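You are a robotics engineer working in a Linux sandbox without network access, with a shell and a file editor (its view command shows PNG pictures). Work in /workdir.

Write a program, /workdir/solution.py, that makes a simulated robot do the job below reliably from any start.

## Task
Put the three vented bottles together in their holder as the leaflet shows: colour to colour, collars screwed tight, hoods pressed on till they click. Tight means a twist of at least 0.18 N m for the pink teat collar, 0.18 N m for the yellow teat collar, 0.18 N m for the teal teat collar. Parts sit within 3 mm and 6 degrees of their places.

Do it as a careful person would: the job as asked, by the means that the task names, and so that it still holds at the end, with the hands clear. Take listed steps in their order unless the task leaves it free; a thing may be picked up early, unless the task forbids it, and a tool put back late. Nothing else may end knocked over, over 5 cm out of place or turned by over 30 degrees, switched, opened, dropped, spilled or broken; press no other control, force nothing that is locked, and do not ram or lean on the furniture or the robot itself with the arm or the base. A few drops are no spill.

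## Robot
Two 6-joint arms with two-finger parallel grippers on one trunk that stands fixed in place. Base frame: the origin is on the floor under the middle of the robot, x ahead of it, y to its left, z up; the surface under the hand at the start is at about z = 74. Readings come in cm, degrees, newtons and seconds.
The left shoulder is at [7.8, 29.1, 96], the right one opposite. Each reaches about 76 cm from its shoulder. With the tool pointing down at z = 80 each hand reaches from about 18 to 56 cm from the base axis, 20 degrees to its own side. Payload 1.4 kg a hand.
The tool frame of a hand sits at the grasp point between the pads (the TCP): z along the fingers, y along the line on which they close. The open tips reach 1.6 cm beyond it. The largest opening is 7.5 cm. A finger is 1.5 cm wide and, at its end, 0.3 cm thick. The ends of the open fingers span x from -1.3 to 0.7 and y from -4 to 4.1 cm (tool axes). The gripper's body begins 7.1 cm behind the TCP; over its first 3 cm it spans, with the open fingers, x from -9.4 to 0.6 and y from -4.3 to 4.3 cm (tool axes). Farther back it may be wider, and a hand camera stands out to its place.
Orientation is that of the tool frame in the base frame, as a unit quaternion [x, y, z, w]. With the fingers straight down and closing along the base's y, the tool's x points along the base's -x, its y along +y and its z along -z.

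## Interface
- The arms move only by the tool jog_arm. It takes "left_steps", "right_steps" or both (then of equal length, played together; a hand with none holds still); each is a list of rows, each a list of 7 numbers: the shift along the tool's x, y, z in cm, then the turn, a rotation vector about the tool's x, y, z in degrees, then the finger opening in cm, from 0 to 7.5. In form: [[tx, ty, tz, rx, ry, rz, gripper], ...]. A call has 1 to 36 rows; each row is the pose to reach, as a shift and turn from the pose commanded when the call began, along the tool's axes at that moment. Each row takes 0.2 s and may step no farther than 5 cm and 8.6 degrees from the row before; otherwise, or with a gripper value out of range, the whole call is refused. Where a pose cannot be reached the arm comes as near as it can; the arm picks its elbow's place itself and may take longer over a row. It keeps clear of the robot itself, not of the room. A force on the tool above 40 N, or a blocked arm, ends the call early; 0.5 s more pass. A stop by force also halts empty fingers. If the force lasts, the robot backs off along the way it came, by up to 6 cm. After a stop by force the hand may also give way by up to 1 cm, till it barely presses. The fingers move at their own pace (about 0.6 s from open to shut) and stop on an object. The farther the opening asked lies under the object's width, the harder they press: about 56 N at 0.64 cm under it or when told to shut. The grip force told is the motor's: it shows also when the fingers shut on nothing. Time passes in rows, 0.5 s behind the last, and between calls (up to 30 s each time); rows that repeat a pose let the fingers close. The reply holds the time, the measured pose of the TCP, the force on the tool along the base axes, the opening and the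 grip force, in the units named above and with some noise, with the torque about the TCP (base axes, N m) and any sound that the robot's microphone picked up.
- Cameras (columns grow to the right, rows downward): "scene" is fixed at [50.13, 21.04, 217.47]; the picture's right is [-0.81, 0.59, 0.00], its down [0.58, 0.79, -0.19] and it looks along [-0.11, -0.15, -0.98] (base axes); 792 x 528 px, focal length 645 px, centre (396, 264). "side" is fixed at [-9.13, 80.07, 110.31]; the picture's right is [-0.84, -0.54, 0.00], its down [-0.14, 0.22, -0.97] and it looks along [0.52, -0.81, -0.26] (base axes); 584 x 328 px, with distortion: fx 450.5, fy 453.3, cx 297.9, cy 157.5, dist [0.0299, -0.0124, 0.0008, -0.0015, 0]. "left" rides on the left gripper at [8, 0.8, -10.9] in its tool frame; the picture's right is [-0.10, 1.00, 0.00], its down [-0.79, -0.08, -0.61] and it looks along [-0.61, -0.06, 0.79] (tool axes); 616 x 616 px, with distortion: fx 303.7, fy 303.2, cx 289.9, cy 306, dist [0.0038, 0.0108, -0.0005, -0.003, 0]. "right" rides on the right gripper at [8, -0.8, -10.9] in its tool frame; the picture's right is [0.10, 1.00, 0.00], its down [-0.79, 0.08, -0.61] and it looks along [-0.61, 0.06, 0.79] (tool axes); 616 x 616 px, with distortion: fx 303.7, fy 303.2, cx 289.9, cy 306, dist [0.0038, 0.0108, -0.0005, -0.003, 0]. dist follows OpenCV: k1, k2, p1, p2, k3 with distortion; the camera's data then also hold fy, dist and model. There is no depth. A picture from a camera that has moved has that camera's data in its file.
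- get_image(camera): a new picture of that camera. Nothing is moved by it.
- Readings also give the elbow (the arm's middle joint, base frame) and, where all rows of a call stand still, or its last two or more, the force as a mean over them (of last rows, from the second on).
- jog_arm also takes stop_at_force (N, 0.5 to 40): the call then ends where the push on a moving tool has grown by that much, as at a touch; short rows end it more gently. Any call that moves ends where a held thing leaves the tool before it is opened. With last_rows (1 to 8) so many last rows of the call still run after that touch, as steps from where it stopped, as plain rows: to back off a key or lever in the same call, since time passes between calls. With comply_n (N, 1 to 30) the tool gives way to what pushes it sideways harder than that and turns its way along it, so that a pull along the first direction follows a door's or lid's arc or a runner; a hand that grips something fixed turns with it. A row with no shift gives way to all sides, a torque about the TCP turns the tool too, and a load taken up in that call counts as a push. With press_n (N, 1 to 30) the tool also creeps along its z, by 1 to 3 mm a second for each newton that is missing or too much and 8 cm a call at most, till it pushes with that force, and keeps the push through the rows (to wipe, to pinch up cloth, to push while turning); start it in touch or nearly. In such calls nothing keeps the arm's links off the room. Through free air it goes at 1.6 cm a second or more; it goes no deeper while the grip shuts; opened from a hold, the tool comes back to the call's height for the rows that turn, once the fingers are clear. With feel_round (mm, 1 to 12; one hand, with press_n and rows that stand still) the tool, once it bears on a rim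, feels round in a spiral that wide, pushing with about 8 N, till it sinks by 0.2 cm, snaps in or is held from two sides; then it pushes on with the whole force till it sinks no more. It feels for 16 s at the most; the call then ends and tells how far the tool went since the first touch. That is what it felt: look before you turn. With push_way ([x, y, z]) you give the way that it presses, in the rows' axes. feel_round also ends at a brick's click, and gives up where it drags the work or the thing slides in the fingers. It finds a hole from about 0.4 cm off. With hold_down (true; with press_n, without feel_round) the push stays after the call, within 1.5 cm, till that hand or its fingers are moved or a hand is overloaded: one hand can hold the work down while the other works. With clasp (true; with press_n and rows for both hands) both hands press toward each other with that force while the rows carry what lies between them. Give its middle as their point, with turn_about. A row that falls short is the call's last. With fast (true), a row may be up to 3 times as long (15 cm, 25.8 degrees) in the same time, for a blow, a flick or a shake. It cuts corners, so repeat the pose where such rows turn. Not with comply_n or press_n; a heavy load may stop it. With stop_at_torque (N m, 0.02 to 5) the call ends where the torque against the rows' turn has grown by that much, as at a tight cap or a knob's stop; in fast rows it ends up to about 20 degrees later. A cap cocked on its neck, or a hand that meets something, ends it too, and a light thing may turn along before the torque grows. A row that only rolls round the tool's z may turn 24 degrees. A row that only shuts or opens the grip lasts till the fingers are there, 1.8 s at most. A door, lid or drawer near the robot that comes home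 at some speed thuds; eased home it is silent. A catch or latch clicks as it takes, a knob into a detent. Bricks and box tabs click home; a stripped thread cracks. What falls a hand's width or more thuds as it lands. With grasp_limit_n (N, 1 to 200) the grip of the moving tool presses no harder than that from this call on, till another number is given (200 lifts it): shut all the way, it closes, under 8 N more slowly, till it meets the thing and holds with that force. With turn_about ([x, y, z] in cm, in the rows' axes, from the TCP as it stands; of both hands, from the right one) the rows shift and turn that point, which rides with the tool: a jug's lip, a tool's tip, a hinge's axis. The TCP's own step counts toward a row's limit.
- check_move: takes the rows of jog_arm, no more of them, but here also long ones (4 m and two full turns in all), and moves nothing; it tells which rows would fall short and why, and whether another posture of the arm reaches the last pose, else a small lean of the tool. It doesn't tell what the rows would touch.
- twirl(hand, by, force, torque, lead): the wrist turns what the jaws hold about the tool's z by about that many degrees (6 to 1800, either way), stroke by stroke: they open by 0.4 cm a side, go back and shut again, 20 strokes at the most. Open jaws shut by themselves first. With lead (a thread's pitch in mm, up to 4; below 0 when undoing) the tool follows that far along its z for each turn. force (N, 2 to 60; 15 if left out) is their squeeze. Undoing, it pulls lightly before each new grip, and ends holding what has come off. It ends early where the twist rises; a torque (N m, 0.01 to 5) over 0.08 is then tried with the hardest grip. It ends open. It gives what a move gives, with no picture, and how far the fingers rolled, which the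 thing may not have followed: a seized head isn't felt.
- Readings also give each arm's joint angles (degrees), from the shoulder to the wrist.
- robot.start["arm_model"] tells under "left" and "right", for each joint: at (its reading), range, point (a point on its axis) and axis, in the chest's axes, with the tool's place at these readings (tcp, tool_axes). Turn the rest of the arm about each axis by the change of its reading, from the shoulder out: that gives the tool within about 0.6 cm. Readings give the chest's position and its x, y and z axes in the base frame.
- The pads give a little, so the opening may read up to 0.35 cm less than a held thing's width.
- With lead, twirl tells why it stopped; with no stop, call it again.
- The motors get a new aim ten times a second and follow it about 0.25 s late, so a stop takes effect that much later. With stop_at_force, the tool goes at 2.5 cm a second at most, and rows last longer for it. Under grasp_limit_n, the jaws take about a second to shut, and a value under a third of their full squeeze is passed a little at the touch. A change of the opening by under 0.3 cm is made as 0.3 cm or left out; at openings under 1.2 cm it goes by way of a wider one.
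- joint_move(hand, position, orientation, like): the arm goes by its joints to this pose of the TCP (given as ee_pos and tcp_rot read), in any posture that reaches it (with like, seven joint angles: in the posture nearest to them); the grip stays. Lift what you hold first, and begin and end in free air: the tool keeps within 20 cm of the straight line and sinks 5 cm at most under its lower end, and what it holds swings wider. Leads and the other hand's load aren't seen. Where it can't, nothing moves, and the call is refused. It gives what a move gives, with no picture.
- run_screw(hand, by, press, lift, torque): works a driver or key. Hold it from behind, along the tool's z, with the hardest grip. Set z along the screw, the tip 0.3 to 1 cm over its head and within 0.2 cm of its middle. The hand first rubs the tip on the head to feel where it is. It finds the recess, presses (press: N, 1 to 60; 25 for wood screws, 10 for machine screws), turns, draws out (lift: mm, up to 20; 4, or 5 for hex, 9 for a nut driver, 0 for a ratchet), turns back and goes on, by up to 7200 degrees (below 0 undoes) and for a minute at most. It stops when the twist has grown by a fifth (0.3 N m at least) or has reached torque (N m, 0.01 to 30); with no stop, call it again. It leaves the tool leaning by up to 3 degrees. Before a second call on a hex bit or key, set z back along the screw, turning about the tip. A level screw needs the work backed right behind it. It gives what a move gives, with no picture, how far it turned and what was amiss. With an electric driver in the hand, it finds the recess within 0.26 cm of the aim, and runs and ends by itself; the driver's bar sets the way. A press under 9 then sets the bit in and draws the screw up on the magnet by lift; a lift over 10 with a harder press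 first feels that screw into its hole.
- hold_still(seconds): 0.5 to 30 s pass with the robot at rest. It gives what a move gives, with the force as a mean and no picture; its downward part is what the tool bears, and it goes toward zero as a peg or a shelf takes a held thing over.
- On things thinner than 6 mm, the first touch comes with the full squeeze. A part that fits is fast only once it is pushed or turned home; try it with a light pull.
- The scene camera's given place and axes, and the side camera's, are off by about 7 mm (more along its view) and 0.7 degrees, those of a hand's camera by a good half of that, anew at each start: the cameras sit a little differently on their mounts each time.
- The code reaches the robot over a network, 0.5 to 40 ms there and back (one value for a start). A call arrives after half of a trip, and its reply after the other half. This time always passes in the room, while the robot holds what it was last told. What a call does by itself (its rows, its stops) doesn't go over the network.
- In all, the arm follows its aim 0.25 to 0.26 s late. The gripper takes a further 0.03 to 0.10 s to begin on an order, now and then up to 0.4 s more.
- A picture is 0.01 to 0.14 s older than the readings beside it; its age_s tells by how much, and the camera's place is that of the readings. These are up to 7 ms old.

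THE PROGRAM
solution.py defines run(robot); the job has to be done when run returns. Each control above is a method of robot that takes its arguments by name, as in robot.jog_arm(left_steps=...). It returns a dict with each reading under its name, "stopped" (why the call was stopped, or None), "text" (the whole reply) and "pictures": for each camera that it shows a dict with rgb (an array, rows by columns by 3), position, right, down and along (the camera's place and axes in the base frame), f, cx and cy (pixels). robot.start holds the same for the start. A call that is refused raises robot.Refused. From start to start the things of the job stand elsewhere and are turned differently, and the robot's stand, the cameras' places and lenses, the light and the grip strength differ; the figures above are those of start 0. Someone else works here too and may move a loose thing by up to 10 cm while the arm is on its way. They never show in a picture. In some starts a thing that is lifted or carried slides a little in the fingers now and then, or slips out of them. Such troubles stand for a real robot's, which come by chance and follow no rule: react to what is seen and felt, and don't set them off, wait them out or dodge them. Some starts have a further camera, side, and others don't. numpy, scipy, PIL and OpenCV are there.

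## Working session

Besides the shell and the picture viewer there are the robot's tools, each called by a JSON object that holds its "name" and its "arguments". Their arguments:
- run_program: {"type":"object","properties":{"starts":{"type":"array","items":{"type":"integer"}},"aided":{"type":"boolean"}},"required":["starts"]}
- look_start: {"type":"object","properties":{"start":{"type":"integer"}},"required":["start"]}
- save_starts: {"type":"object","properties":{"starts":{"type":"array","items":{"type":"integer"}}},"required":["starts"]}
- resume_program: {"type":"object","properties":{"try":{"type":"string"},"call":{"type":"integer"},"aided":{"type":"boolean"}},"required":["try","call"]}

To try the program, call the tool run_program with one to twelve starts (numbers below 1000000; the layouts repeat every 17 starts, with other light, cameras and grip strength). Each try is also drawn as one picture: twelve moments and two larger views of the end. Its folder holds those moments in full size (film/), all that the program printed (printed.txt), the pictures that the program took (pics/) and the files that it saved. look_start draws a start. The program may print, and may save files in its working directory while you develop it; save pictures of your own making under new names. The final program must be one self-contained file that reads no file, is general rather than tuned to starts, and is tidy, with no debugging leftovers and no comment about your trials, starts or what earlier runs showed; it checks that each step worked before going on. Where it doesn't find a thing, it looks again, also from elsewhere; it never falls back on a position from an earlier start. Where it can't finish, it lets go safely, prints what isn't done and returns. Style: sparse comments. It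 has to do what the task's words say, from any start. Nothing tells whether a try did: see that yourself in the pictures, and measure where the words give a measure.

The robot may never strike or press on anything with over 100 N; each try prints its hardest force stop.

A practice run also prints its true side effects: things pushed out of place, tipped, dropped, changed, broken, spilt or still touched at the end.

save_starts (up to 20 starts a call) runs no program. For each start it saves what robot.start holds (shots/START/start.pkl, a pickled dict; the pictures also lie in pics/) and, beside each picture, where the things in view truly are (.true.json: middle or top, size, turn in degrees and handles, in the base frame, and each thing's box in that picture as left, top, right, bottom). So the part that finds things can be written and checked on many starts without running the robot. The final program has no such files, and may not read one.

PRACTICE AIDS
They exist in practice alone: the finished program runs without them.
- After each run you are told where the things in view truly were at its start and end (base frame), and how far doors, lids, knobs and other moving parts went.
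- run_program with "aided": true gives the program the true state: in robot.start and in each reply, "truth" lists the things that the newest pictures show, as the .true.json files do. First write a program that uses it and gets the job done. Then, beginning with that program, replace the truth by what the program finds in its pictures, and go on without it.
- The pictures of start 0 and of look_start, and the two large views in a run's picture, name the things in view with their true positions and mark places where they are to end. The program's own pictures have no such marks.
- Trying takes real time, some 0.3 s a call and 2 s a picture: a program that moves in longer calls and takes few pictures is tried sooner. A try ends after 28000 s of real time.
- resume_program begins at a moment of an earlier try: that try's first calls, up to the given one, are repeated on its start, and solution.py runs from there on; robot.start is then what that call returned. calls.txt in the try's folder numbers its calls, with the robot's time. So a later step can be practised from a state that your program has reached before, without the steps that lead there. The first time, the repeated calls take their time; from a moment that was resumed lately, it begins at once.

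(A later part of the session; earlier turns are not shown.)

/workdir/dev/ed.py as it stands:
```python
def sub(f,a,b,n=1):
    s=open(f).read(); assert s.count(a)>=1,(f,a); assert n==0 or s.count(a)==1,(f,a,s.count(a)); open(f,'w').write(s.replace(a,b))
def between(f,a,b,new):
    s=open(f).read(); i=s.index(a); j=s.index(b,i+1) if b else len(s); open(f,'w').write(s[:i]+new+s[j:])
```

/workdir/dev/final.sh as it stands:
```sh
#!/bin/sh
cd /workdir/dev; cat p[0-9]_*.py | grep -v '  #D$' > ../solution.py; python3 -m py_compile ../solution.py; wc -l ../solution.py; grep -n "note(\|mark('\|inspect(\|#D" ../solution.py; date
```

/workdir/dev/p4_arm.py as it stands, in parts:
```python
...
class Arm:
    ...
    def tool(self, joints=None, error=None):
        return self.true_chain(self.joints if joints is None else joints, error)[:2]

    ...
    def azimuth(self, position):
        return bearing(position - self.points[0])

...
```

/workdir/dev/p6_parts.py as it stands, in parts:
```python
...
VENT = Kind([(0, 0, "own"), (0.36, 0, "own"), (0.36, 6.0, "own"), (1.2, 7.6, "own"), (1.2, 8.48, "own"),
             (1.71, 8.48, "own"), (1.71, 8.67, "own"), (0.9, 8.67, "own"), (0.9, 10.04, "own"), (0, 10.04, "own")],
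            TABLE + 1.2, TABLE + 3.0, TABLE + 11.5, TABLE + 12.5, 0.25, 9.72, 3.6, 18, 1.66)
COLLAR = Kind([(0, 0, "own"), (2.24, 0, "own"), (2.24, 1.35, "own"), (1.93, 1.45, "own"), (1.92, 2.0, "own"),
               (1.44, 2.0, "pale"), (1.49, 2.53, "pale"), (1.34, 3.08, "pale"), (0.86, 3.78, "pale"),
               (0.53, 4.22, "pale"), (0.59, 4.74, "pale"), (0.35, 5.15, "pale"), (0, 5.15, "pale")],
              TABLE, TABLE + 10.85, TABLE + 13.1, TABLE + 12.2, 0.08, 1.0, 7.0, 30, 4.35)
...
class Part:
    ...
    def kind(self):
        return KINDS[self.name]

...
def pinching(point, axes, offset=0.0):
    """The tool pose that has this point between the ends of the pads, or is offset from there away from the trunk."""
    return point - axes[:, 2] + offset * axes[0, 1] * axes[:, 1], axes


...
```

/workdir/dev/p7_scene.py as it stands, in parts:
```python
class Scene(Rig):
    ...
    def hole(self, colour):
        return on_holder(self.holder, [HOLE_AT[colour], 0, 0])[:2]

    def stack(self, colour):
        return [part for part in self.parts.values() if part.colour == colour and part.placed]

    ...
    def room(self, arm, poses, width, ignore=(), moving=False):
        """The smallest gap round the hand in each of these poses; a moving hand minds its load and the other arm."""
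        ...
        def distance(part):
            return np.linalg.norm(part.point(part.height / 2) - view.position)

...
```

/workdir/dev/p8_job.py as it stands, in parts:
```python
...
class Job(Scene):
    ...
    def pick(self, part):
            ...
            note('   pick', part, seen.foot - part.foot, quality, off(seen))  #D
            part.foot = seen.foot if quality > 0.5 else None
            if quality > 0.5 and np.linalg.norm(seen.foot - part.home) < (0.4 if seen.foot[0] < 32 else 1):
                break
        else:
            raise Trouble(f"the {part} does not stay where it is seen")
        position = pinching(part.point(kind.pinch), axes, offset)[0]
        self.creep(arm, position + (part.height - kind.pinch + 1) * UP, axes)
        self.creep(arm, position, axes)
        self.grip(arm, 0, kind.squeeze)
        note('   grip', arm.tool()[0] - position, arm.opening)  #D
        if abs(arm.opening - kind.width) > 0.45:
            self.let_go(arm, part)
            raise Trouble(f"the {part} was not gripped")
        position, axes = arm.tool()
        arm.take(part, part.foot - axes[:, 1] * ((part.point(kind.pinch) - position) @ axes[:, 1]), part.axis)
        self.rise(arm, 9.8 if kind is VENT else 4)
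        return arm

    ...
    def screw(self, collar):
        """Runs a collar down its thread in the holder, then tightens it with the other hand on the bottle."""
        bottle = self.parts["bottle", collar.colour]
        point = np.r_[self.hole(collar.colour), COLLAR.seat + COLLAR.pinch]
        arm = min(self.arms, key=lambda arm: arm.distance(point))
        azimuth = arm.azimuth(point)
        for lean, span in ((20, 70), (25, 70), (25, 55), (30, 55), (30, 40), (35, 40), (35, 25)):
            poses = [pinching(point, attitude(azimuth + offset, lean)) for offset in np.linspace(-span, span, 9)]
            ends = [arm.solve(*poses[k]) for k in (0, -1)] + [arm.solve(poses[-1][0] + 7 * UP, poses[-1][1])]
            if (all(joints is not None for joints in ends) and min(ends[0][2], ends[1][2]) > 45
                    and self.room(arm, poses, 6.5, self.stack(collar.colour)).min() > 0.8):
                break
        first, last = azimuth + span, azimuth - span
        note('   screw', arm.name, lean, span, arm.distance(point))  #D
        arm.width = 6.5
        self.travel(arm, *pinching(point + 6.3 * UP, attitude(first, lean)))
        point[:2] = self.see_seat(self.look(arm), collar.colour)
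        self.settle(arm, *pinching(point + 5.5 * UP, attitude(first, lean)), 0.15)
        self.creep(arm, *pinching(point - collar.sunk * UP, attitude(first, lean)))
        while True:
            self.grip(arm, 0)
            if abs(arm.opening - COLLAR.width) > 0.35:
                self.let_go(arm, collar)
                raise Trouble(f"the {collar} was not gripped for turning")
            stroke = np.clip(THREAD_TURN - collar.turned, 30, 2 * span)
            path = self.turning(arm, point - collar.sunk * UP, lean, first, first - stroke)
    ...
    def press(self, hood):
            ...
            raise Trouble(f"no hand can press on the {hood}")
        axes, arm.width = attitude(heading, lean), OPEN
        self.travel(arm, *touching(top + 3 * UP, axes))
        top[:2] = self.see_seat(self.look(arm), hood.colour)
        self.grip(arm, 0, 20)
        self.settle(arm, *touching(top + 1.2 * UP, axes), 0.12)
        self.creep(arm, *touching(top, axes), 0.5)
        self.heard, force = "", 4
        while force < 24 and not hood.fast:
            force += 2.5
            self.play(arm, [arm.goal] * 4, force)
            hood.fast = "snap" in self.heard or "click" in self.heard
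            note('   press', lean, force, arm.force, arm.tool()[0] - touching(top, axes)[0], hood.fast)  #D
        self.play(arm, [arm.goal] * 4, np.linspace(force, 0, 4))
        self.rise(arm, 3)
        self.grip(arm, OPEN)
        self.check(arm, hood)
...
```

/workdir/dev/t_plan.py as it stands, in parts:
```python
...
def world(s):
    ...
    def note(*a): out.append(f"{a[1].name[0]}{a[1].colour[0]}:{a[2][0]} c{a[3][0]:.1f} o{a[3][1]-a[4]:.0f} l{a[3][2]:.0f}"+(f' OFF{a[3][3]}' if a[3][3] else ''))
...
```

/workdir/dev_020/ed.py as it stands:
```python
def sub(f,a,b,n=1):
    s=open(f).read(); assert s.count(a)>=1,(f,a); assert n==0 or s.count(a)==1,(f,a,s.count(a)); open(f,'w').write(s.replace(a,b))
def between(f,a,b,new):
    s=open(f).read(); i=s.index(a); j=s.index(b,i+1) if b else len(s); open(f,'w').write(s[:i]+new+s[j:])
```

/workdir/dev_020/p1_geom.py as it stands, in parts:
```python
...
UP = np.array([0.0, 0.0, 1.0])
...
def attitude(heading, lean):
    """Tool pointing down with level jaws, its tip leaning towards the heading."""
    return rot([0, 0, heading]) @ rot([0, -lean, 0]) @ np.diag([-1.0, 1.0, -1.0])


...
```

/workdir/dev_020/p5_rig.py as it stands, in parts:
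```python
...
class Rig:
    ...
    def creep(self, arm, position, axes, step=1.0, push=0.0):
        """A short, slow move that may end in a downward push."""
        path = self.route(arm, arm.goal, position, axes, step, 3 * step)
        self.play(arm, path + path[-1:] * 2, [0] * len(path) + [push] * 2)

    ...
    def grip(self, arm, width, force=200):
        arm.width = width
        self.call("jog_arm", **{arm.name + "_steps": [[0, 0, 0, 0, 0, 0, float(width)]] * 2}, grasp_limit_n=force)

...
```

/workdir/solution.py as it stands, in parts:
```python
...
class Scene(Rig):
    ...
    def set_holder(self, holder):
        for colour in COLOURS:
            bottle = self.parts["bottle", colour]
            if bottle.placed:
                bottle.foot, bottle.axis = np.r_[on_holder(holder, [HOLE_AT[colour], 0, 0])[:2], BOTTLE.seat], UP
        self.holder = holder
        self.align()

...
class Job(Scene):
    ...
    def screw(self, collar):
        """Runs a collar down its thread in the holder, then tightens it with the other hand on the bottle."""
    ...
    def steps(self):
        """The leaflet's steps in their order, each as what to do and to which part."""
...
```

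View /workdir/view/a.png

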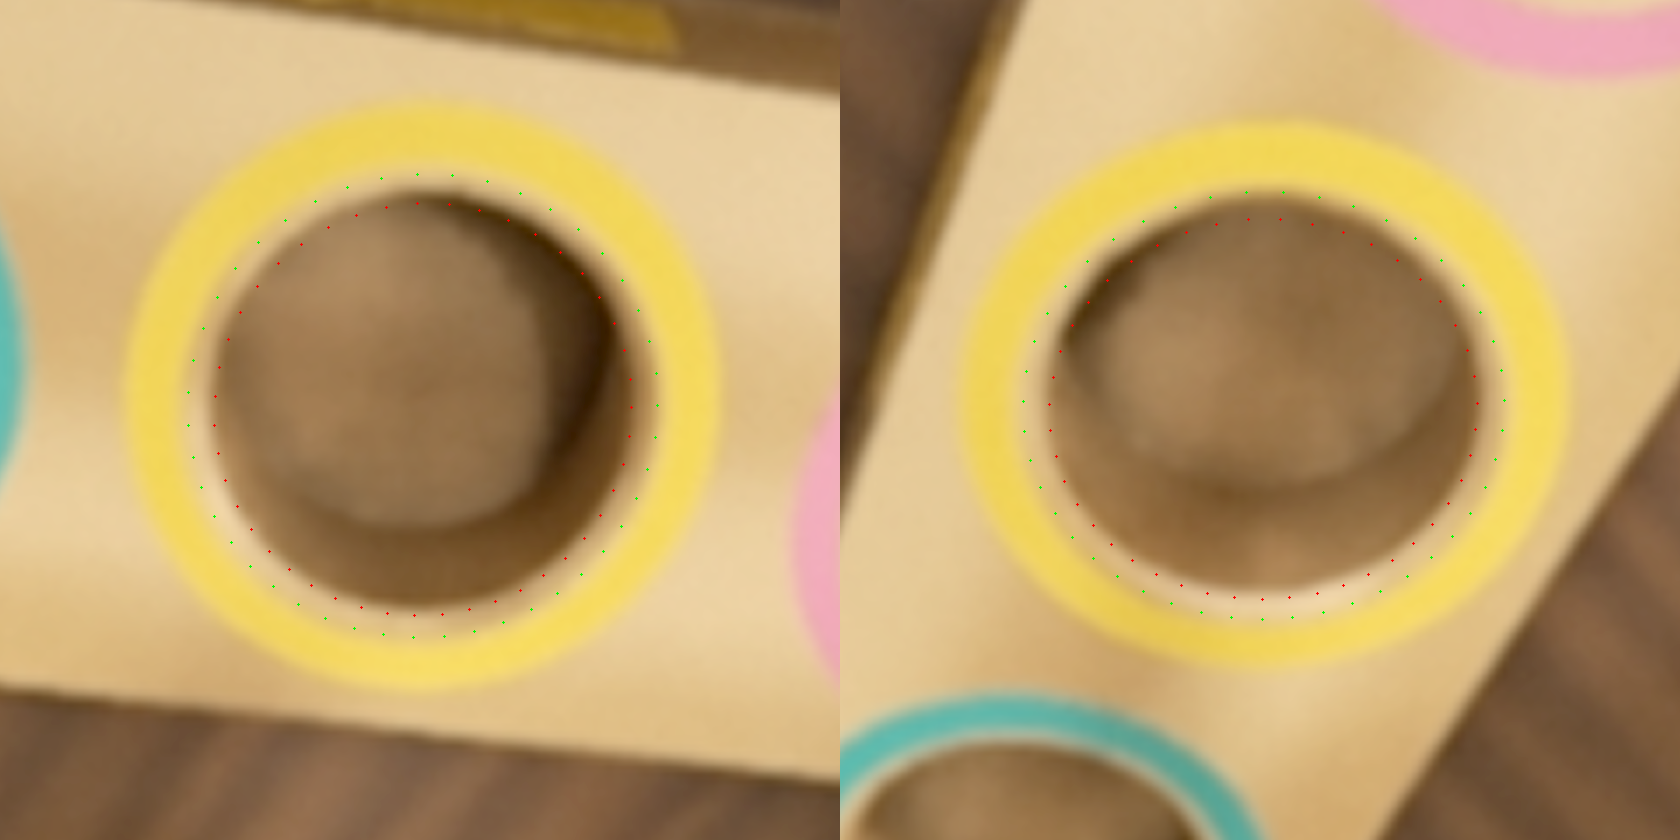

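```bash
cd /workdir/dev; cat > t_e.py <<'E'
from ed import *
sub('p6_parts.py','TABLE + 12.5, 0.25, 9.72, 3.6','TABLE + 12.5, 0.25, 9.55, 3.6')
sub('p8_job.py','''        self.creep(arm, position, axes)
        self.grip(arm, 0, kind.squeeze)
        note('   grip', arm.tool()[0] - position, arm.opening)  #D
        if abs(arm.opening - kind.width) > 0.45:
''','''        for higher in (0, 0.25, 0.5):
            self.creep(arm, position + higher * UP, axes)
            self.grip(arm, 0, kind.squeeze)
            note('   grip', arm.tool()[0] - position, arm.opening)  #D
            if kind is not VENT or arm.opening < kind.width + 0.45:
                break
            self.grip(arm, kind.opening + 0.3)  # the fingertips have caught the flange
        if abs(arm.opening - kind.width) > 0.45:
''')
sub('p8_job.py','''COLLAR.seat + COLLAR.pinch]
        arm = min''','''COLLAR.seat + 0.55]
        arm = min''')
sub('p8_job.py','point + 6.3 * UP','point + 6.8 * UP')
sub('p8_job.py','point + 5.5 * UP','point + 6 * UP')
sub('p8_job.py','poses[-1][0] + 7 * UP','poses[-1][0] + 7.5 * UP')
sub('p8_job.py','while force < 24 and','while force < 28 and')
E
python3 t_e.py; cat t_plan.py | head -50; python3 t_plan.py 2>&1 | tail -20 | cut -c1-220
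```

```text
exec(open('/workdir/dev/load.py').read())
import json,time
def truth(s):
    out={}
    for f in glob.glob(f'/workdir/shots/{s}/pics/*.true.json'):
        for v in json.load(open(f)).values():
            if isinstance(v,list):
                for t in v: out[(t['name'],tuple(t['centre']))]=t
    return list(out.values())
N={'bottle': '%s vented bottle', 'collar': '%s teat collar', 'hood': '%s bottle hood'}
def world(s):
    class R: start=pickle.load(open(f'/workdir/shots/{s}/start.pkl','rb'))
    g=Job(R); T=truth(s)+truth(s+17)
    h=[t for t in T if 'holder' in t['name']][0]; g.holder=np.r_[h['centre'][:2],h['yaw']]
    vents=sorted({tuple(t['centre'][:2]) for t in T if t['name']=='vent tube'})
    for (n,c),p in g.parts.items():
        if n=='vent':
            if vents: p.foot=np.r_[vents.pop(),VENT.rest]; g.stand.append(p.foot[:2])
        else:
            t=[t for t in T if t['name']==N[n]%c]
            if t: p.foot=np.r_[t[0]['centre'][:2],TABLE]
    return g
if __name__=='__main__':
  for s in range(17):
    g=world(s); out=[]; t0=time.time()
    def note(*a): out.append(f"{a[1].name[0]}{a[1].colour[0]}:{a[2][0]} c{a[3][0]:.1f} o{a[3][1]-a[4]:.0f} l{a[3][2]:.0f}"+(f' OFF{a[3][3]}' if a[3][3] else ''))
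    for step,p in g.steps():
        if step==g.install:
            if p.foot is not None:
                try: g.plan(p)
                except Trouble as e: out.append(f'FAIL {p} {p.foot}')
            p.placed=True; g.set_holder(g.holder)
    print(s,f'{time.time()-t0:.0f}s',*out,sep=' | ')
0 | 2s | bt:l c1.0 o50 l25 | by:l c1.7 o-40 l30 | bp:l c1.4 o-0 l30 | vt:l c1.0 o40 l30 | vy:l c0.8 o30 l30 | vp:l c0.0 o0 l25 | cp:r c13.0 o70 l35 OFF1.0 | cy:r c0.5 o0 l25 | ct:r c0.5 o20 l25 | hp:r c3.6 o30 l35 | hy:r
1 | 2s | bt:l c1.1 o50 l25 | by:l c0.8 o-20 l25 | bp:l c1.4 o0 l20 | vt:l c1.5 o-40 l35 | vy:l c0.7 o-30 l30 | vp:l c0.0 o-0 l25 | cp:r c0.9 o-0 l35 | cy:r c0.3 o-10 l25 | ct:r c1.1 o40 l25 | hp:r c2.8 o0 l35 | hy:r c0.4
2 | 3s | bt:l c0.5 o30 l25 | by:l c1.0 o-31 l25 | bp:l c0.4 o0 l30 | vt:l c1.1 o-40 l30 | vy:l c0.8 o-30 l30 | vp:l c0.1 o0 l25 | cp:r c0.9 o-10 l35 | cy:r c0.7 o21 l30 | ct:r c0.7 o0 l25 | hp:r c4.5 o40 l35 | hy:r c1.1 
3 | 1s | bt:l c0.6 o30 l20 | by:l c2.9 o-71 l35 | bp:l c0.7 o0 l25 | vt:l c1.0 o-40 l30 | vy:l c0.7 o-30 l30 | vp:l c0.0 o-0 l25 | cp:r c0.9 o40 l25 | cy:r c0.3 o0 l25 | ct:r c0.9 o31 l25 | hp:r c0.7 o0 l30 | hy:r c0.3 o
4 | 3s | bt:l c0.9 o31 l30 | by:l c0.5 o-20 l25 | bp:l c0.4 o-0 l30 | vt:l c2.4 o30 l40 | vy:l c0.9 o30 l30 | vp:l c0.2 o0 l25 | cp:r c0.4 o-20 l25 | cy:r c1.0 o11 l30 | ct:r c1.3 o0 l30 | hp:r c2.0 o0 l35 | hy:r c2.2 o-
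5 | 2s | bt:l c1.1 o50 l25 | by:l c1.2 o-41 l30 | bp:l c0.8 o0 l30 | vt:l c0.7 o-30 l30 | vy:l c0.6 o-30 l30 | vp:l c0.0 o-0 l25 | cp:r c2.6 o-60 l35 | cy:r c0.4 o10 l25 | ct:r c1.0 o40 l25 | hp:r c3.7 o70 l35 | hy:r c0.
6 | 2s | bt:l c1.7 o50 l20 | by:l c2.1 o-40 l20 | bp:l c0.4 o-0 l25 | vt:l c1.8 o50 l30 | vy:l c1.4 o-40 l30 | vp:l c0.2 o0 l25 | cp:r c0.8 o30 l25 | cy:r c2.0 o40 l25 | ct:r c1.0 o0 l30 | hp:r c2.3 o0 l35 | hy:r c1.7 o-
7 | 2s | bt:l c1.7 o60 l25 | by:l c0.5 o-20 l25 | bp:l c0.4 o0 l30 | vt:l c1.5 o-40 l30 | vy:l c1.0 o-30 l30 | vp:l c0.1 o0 l25 | cp:r c0.3 o0 l30 | cy:r c2.3 o31 l25 OFF0.5 | ct:r c0.8 o0 l30 | hp:r c3.1 o-20 l35 | hy:r
8 | 2s | bt:l c0.2 o-10 l25 | by:l c0.4 o-0 l25 | bp:l c0.5 o-0 l25 | vt:l c1.5 o40 l35 | vy:l c0.8 o30 l30 | vp:l c0.1 o0 l25 | cp:r c0.5 o-20 l25 | cy:r c0.4 o11 l30 | ct:r c0.6 o10 l25 | hp:r c1.2 o-20 l25 | hy:r c0.5
9 | 2s | bt:l c0.7 o-30 l25 | by:l c1.0 o-40 l25 | bp:l c0.4 o0 l30 | vt:l c0.8 o30 l30 | vy:l c0.7 o30 l30 | vp:l c0.1 o0 l25 | cp:r c6.8 o-80 l35 | cy:r c0.7 o31 l30 | ct:r c5.9 o61 l30 OFF1.0 | hp:r c1.0 o-10 l30 | hy
10 | 1s | bt:l c0.3 o20 l25 | by:l c0.4 o-0 l25 | bp:l c0.5 o-0 l25 | vt:l c1.2 o40 l30 | vy:l c1.0 o40 l30 | vp:l c0.0 o0 l25 | cp:r c1.7 o60 l30 | cy:r c0.6 o21 l30 | ct:r c0.5 o0 l25 | hp:r c1.3 o-20 l30 | hy:r c0.6 o
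11 | 2s | bt:l c0.2 o20 l25 | by:l c0.5 o-0 l30 | bp:l c0.7 o0 l30 | vt:l c1.0 o-40 l30 | vy:l c0.8 o-30 l30 | vp:l c0.0 o-0 l25 | cp:r c0.4 o0 l25 | cy:r c0.5 o21 l25 | ct:r c6.3 o60 l20 OFF1.0 | hp:r c0.7 o0 l30 | hy:r
12 | 2s | bt:l c1.0 o-50 l25 | by:l c1.3 o-30 l25 | bp:l c1.2 o0 l30 | vt:l c1.2 o40 l30 | vy:l c0.9 o30 l30 | vp:l c0.2 o0 l30 | cp:r c2.0 o-50 l35 | cy:r c1.3 o-50 l25 | ct:r c0.3 o0 l25 | hp:r c1.8 o0 l35 | hy:r c0.5 
13 | 3s | bt:l c1.5 o60 l25 | by:l c0.8 o-0 l30 | bp:l c1.2 o0 l30 | vt:l c1.1 o-20 l30 | vy:l c1.2 o-30 l35 | vp:l c0.8 o-0 l35 | cp:r c2.1 o-50 l35 | cy:r c0.5 o21 l25 | ct:r c1.4 o-50 l30 | hp:r c2.2 o0 l35 | hy:r c0.
14 | 2s | bt:l c0.9 o30 l25 | by:l c0.7 o-0 l30 | bp:l c1.0 o0 l30 | vt:l c0.4 o20 l25 | vy:l c0.4 o20 l30 | vp:l c0.6 o0 l30 | cp:r c2.5 o70 l30 | cy:r c0.5 o-20 l25 | ct:r c2.2 o60 l25 | hp:r c0.9 o0 l30 | hy:r c0.4 o-
15 | 2s | bt:l c2.0 o-60 l30 | by:l c0.4 o-0 l25 | bp:l c0.4 o-10 l25 | vt:l c2.6 o40 l35 | vy:l c1.2 o40 l30 | vp:l c0.3 o0 l25 | cp:r c0.2 o-20 l25 | cy:r c2.0 o50 l25 | ct:r c1.2 o10 l30 | hp:r c1.0 o0 l25 | hy:r c1.2
16 | 1s | bt:l c0.1 o0 l25 | by:l c0.6 o-10 l25 | bp:l c0.5 o-0 l30 | vt:l c1.1 o40 l30 | vy:l c0.8 o30 l30 | vp:l c0.0 o0 l25 | cp:r c0.1 o-0 l25 | cy:r c0.9 o31 l25 | ct:r c0.4 o0 l30 | hp:r c0.5 o0 l25 | hy:r c0.7 o-3
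```

```bash
cd /workdir/dev; cat > t_a.py <<'E'
src=open('t_plan.py').read().split("if __name__")[0]; exec(src)
class Done(Exception): pass
for s in range(17):
    g=world(s); out=[]
    def note(*a):
        if 'screw' in a[0]: out.append(f'{a[1][0]} {a[2]}/{a[3]}'); raise Done
    for step,p in g.steps():
        if step==g.install: p.placed=True; g.set_holder(g.holder)
        if step==g.screw:
            try: g.screw(p)
            except Done: pass
    print(s,out)
E
python3 t_a.py; grep -h " screw [lr]" ../runs/024*/notes.txt | awk '{print $4"/"$5}' | sort | uniq -c; ./final.sh; cp ../solution.py ../final_a.py
```

```text
0 ['l 20/70', 'l 35/25', 'r 25/70']
1 ['l 20/70', 'l 35/25', 'r 30/40']
2 ['l 20/70', 'l 35/25', 'r 35/25']
3 ['l 20/70', 'l 35/25', 'r 25/55']
4 ['l 20/70', 'l 35/25', 'r 35/25']
5 ['l 20/70', 'l 35/25', 'r 30/55']
6 ['l 20/70', 'l 35/25', 'r 35/25']
7 ['l 20/70', 'l 35/25', 'r 35/25']
8 ['l 20/70', 'r 30/40', 'r 30/40']
9 ['l 20/70', 'l 35/25', 'r 35/40']
10 ['l 20/70', 'l 35/25', 'r 30/40']
11 ['l 20/70', 'l 35/25', 'r 25/55']
12 ['l 20/70', 'l 35/25', 'r 25/55']
13 ['l 20/70', 'l 35/25', 'r 25/55']
14 ['l 20/70', 'l 35/25', 'r 25/70']
15 ['l 20/70', 'l 35/25', 'r 35/25']
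16 ['l 20/70', 'l 35/25', 'r 30/40']
     33 20/70
      3 35/25
1602 ../solution.py
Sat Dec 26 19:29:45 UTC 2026
```

```bash
cd /workdir/dev; cat > t_a.py <<'E'
src=open('t_plan.py').read().split("if __name__")[0]; exec(src)
for s in range(17):
    g=world(s); out=[]
    for step,p in g.steps():
        if step==g.install: p.placed=True; g.set_holder(g.holder)
        if step==g.screw:
            row=[]
            for h in (1.0,0.75,0.55):
                point = np.r_[g.hole(p.colour), COLLAR.seat + h]
                arm = min(g.arms, key=lambda arm: arm.distance(point)); az=arm.azimuth(point)
                poses = [pinching(point, attitude(az + o, 20)) for o in np.linspace(-70, 70, 9)]
                row.append(round(float(g.room(arm, poses, 6.5, g.stack(p.colour)).min()),2))
            out.append((p.colour,row)); p.sunk=0.6; g.set_holder(g.holder)
    print(s,out)
E
python3 t_a.py
```

```text
0 [('pink', [1.72, 1.69, 1.69]), ('yellow', [0.92, 0.82, 0.76]), ('teal', [1.14, 1.05, 1.0])]
1 [('pink', [1.73, 1.7, 1.7]), ('yellow', [0.93, 0.83, 0.77]), ('teal', [0.89, 0.79, 0.73])]
2 [('pink', [1.72, 1.69, 1.69]), ('yellow', [0.96, 0.87, 0.81]), ('teal', [0.92, 0.82, 0.76])]
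3 [('pink', [1.73, 1.7, 1.7]), ('yellow', [0.9, 0.8, 0.74]), ('teal', [0.89, 0.79, 0.73])]
4 [('pink', [1.77, 1.74, 1.74]), ('yellow', [0.94, 0.84, 0.78]), ('teal', [0.89, 0.78, 0.72])]
5 [('pink', [1.71, 1.68, 1.68]), ('yellow', [0.97, 0.87, 0.81]), ('teal', [0.94, 0.84, 0.78])]
6 [('pink', [1.74, 1.71, 1.71]), ('yellow', [0.97, 0.87, 0.81]), ('teal', [0.96, 0.87, 0.81])]
7 [('pink', [1.73, 1.7, 1.69]), ('yellow', [0.89, 0.78, 0.72]), ('teal', [0.9, 0.8, 0.74])]
8 [('pink', [1.71, 1.68, 1.68]), ('yellow', [0.91, 0.81, 0.75]), ('teal', [0.91, 0.8, 0.74])]
9 [('pink', [1.72, 1.69, 1.69]), ('yellow', [0.95, 0.86, 0.8]), ('teal', [0.91, 0.81, 0.75])]
10 [('pink', [1.71, 1.69, 1.68]), ('yellow', [0.92, 0.82, 0.76]), ('teal', [0.89, 0.79, 0.73])]
11 [('pink', [1.71, 1.68, 1.68]), ('yellow', [0.96, 0.86, 0.8]), ('teal', [0.89, 0.78, 0.72])]
12 [('pink', [1.74, 1.71, 1.71]), ('yellow', [0.91, 0.8, 0.75]), ('teal', [0.92, 0.82, 0.76])]
13 [('pink', [1.74, 1.71, 1.71]), ('yellow', [0.89, 0.79, 0.73]), ('teal', [0.95, 0.85, 0.79])]
14 [('pink', [1.77, 1.75, 1.74]), ('yellow', [0.88, 0.78, 0.72]), ('teal', [1.0, 0.91, 0.85])]
15 [('pink', [1.77, 1.74, 1.74]), ('yellow', [0.92, 0.82, 0.76]), ('teal', [0.9, 0.79, 0.73])]
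16 [('pink', [1.75, 1.72, 1.71]), ('yellow', [0.89, 0.78, 0.72]), ('teal', [0.91, 0.81, 0.75])]
```

```bash
cd /workdir/dev; cat > t_e.py <<'E'
from ed import *
sub('p8_job.py','self.stack(collar.colour)).min() > 0.8)','self.stack(collar.colour)).min() > 0.55)')
E
python3 t_e.py; ./final.sh; cp ../solution.py ../final_a.py
```

```text
1602 ../solution.py
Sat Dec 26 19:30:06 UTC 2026
```

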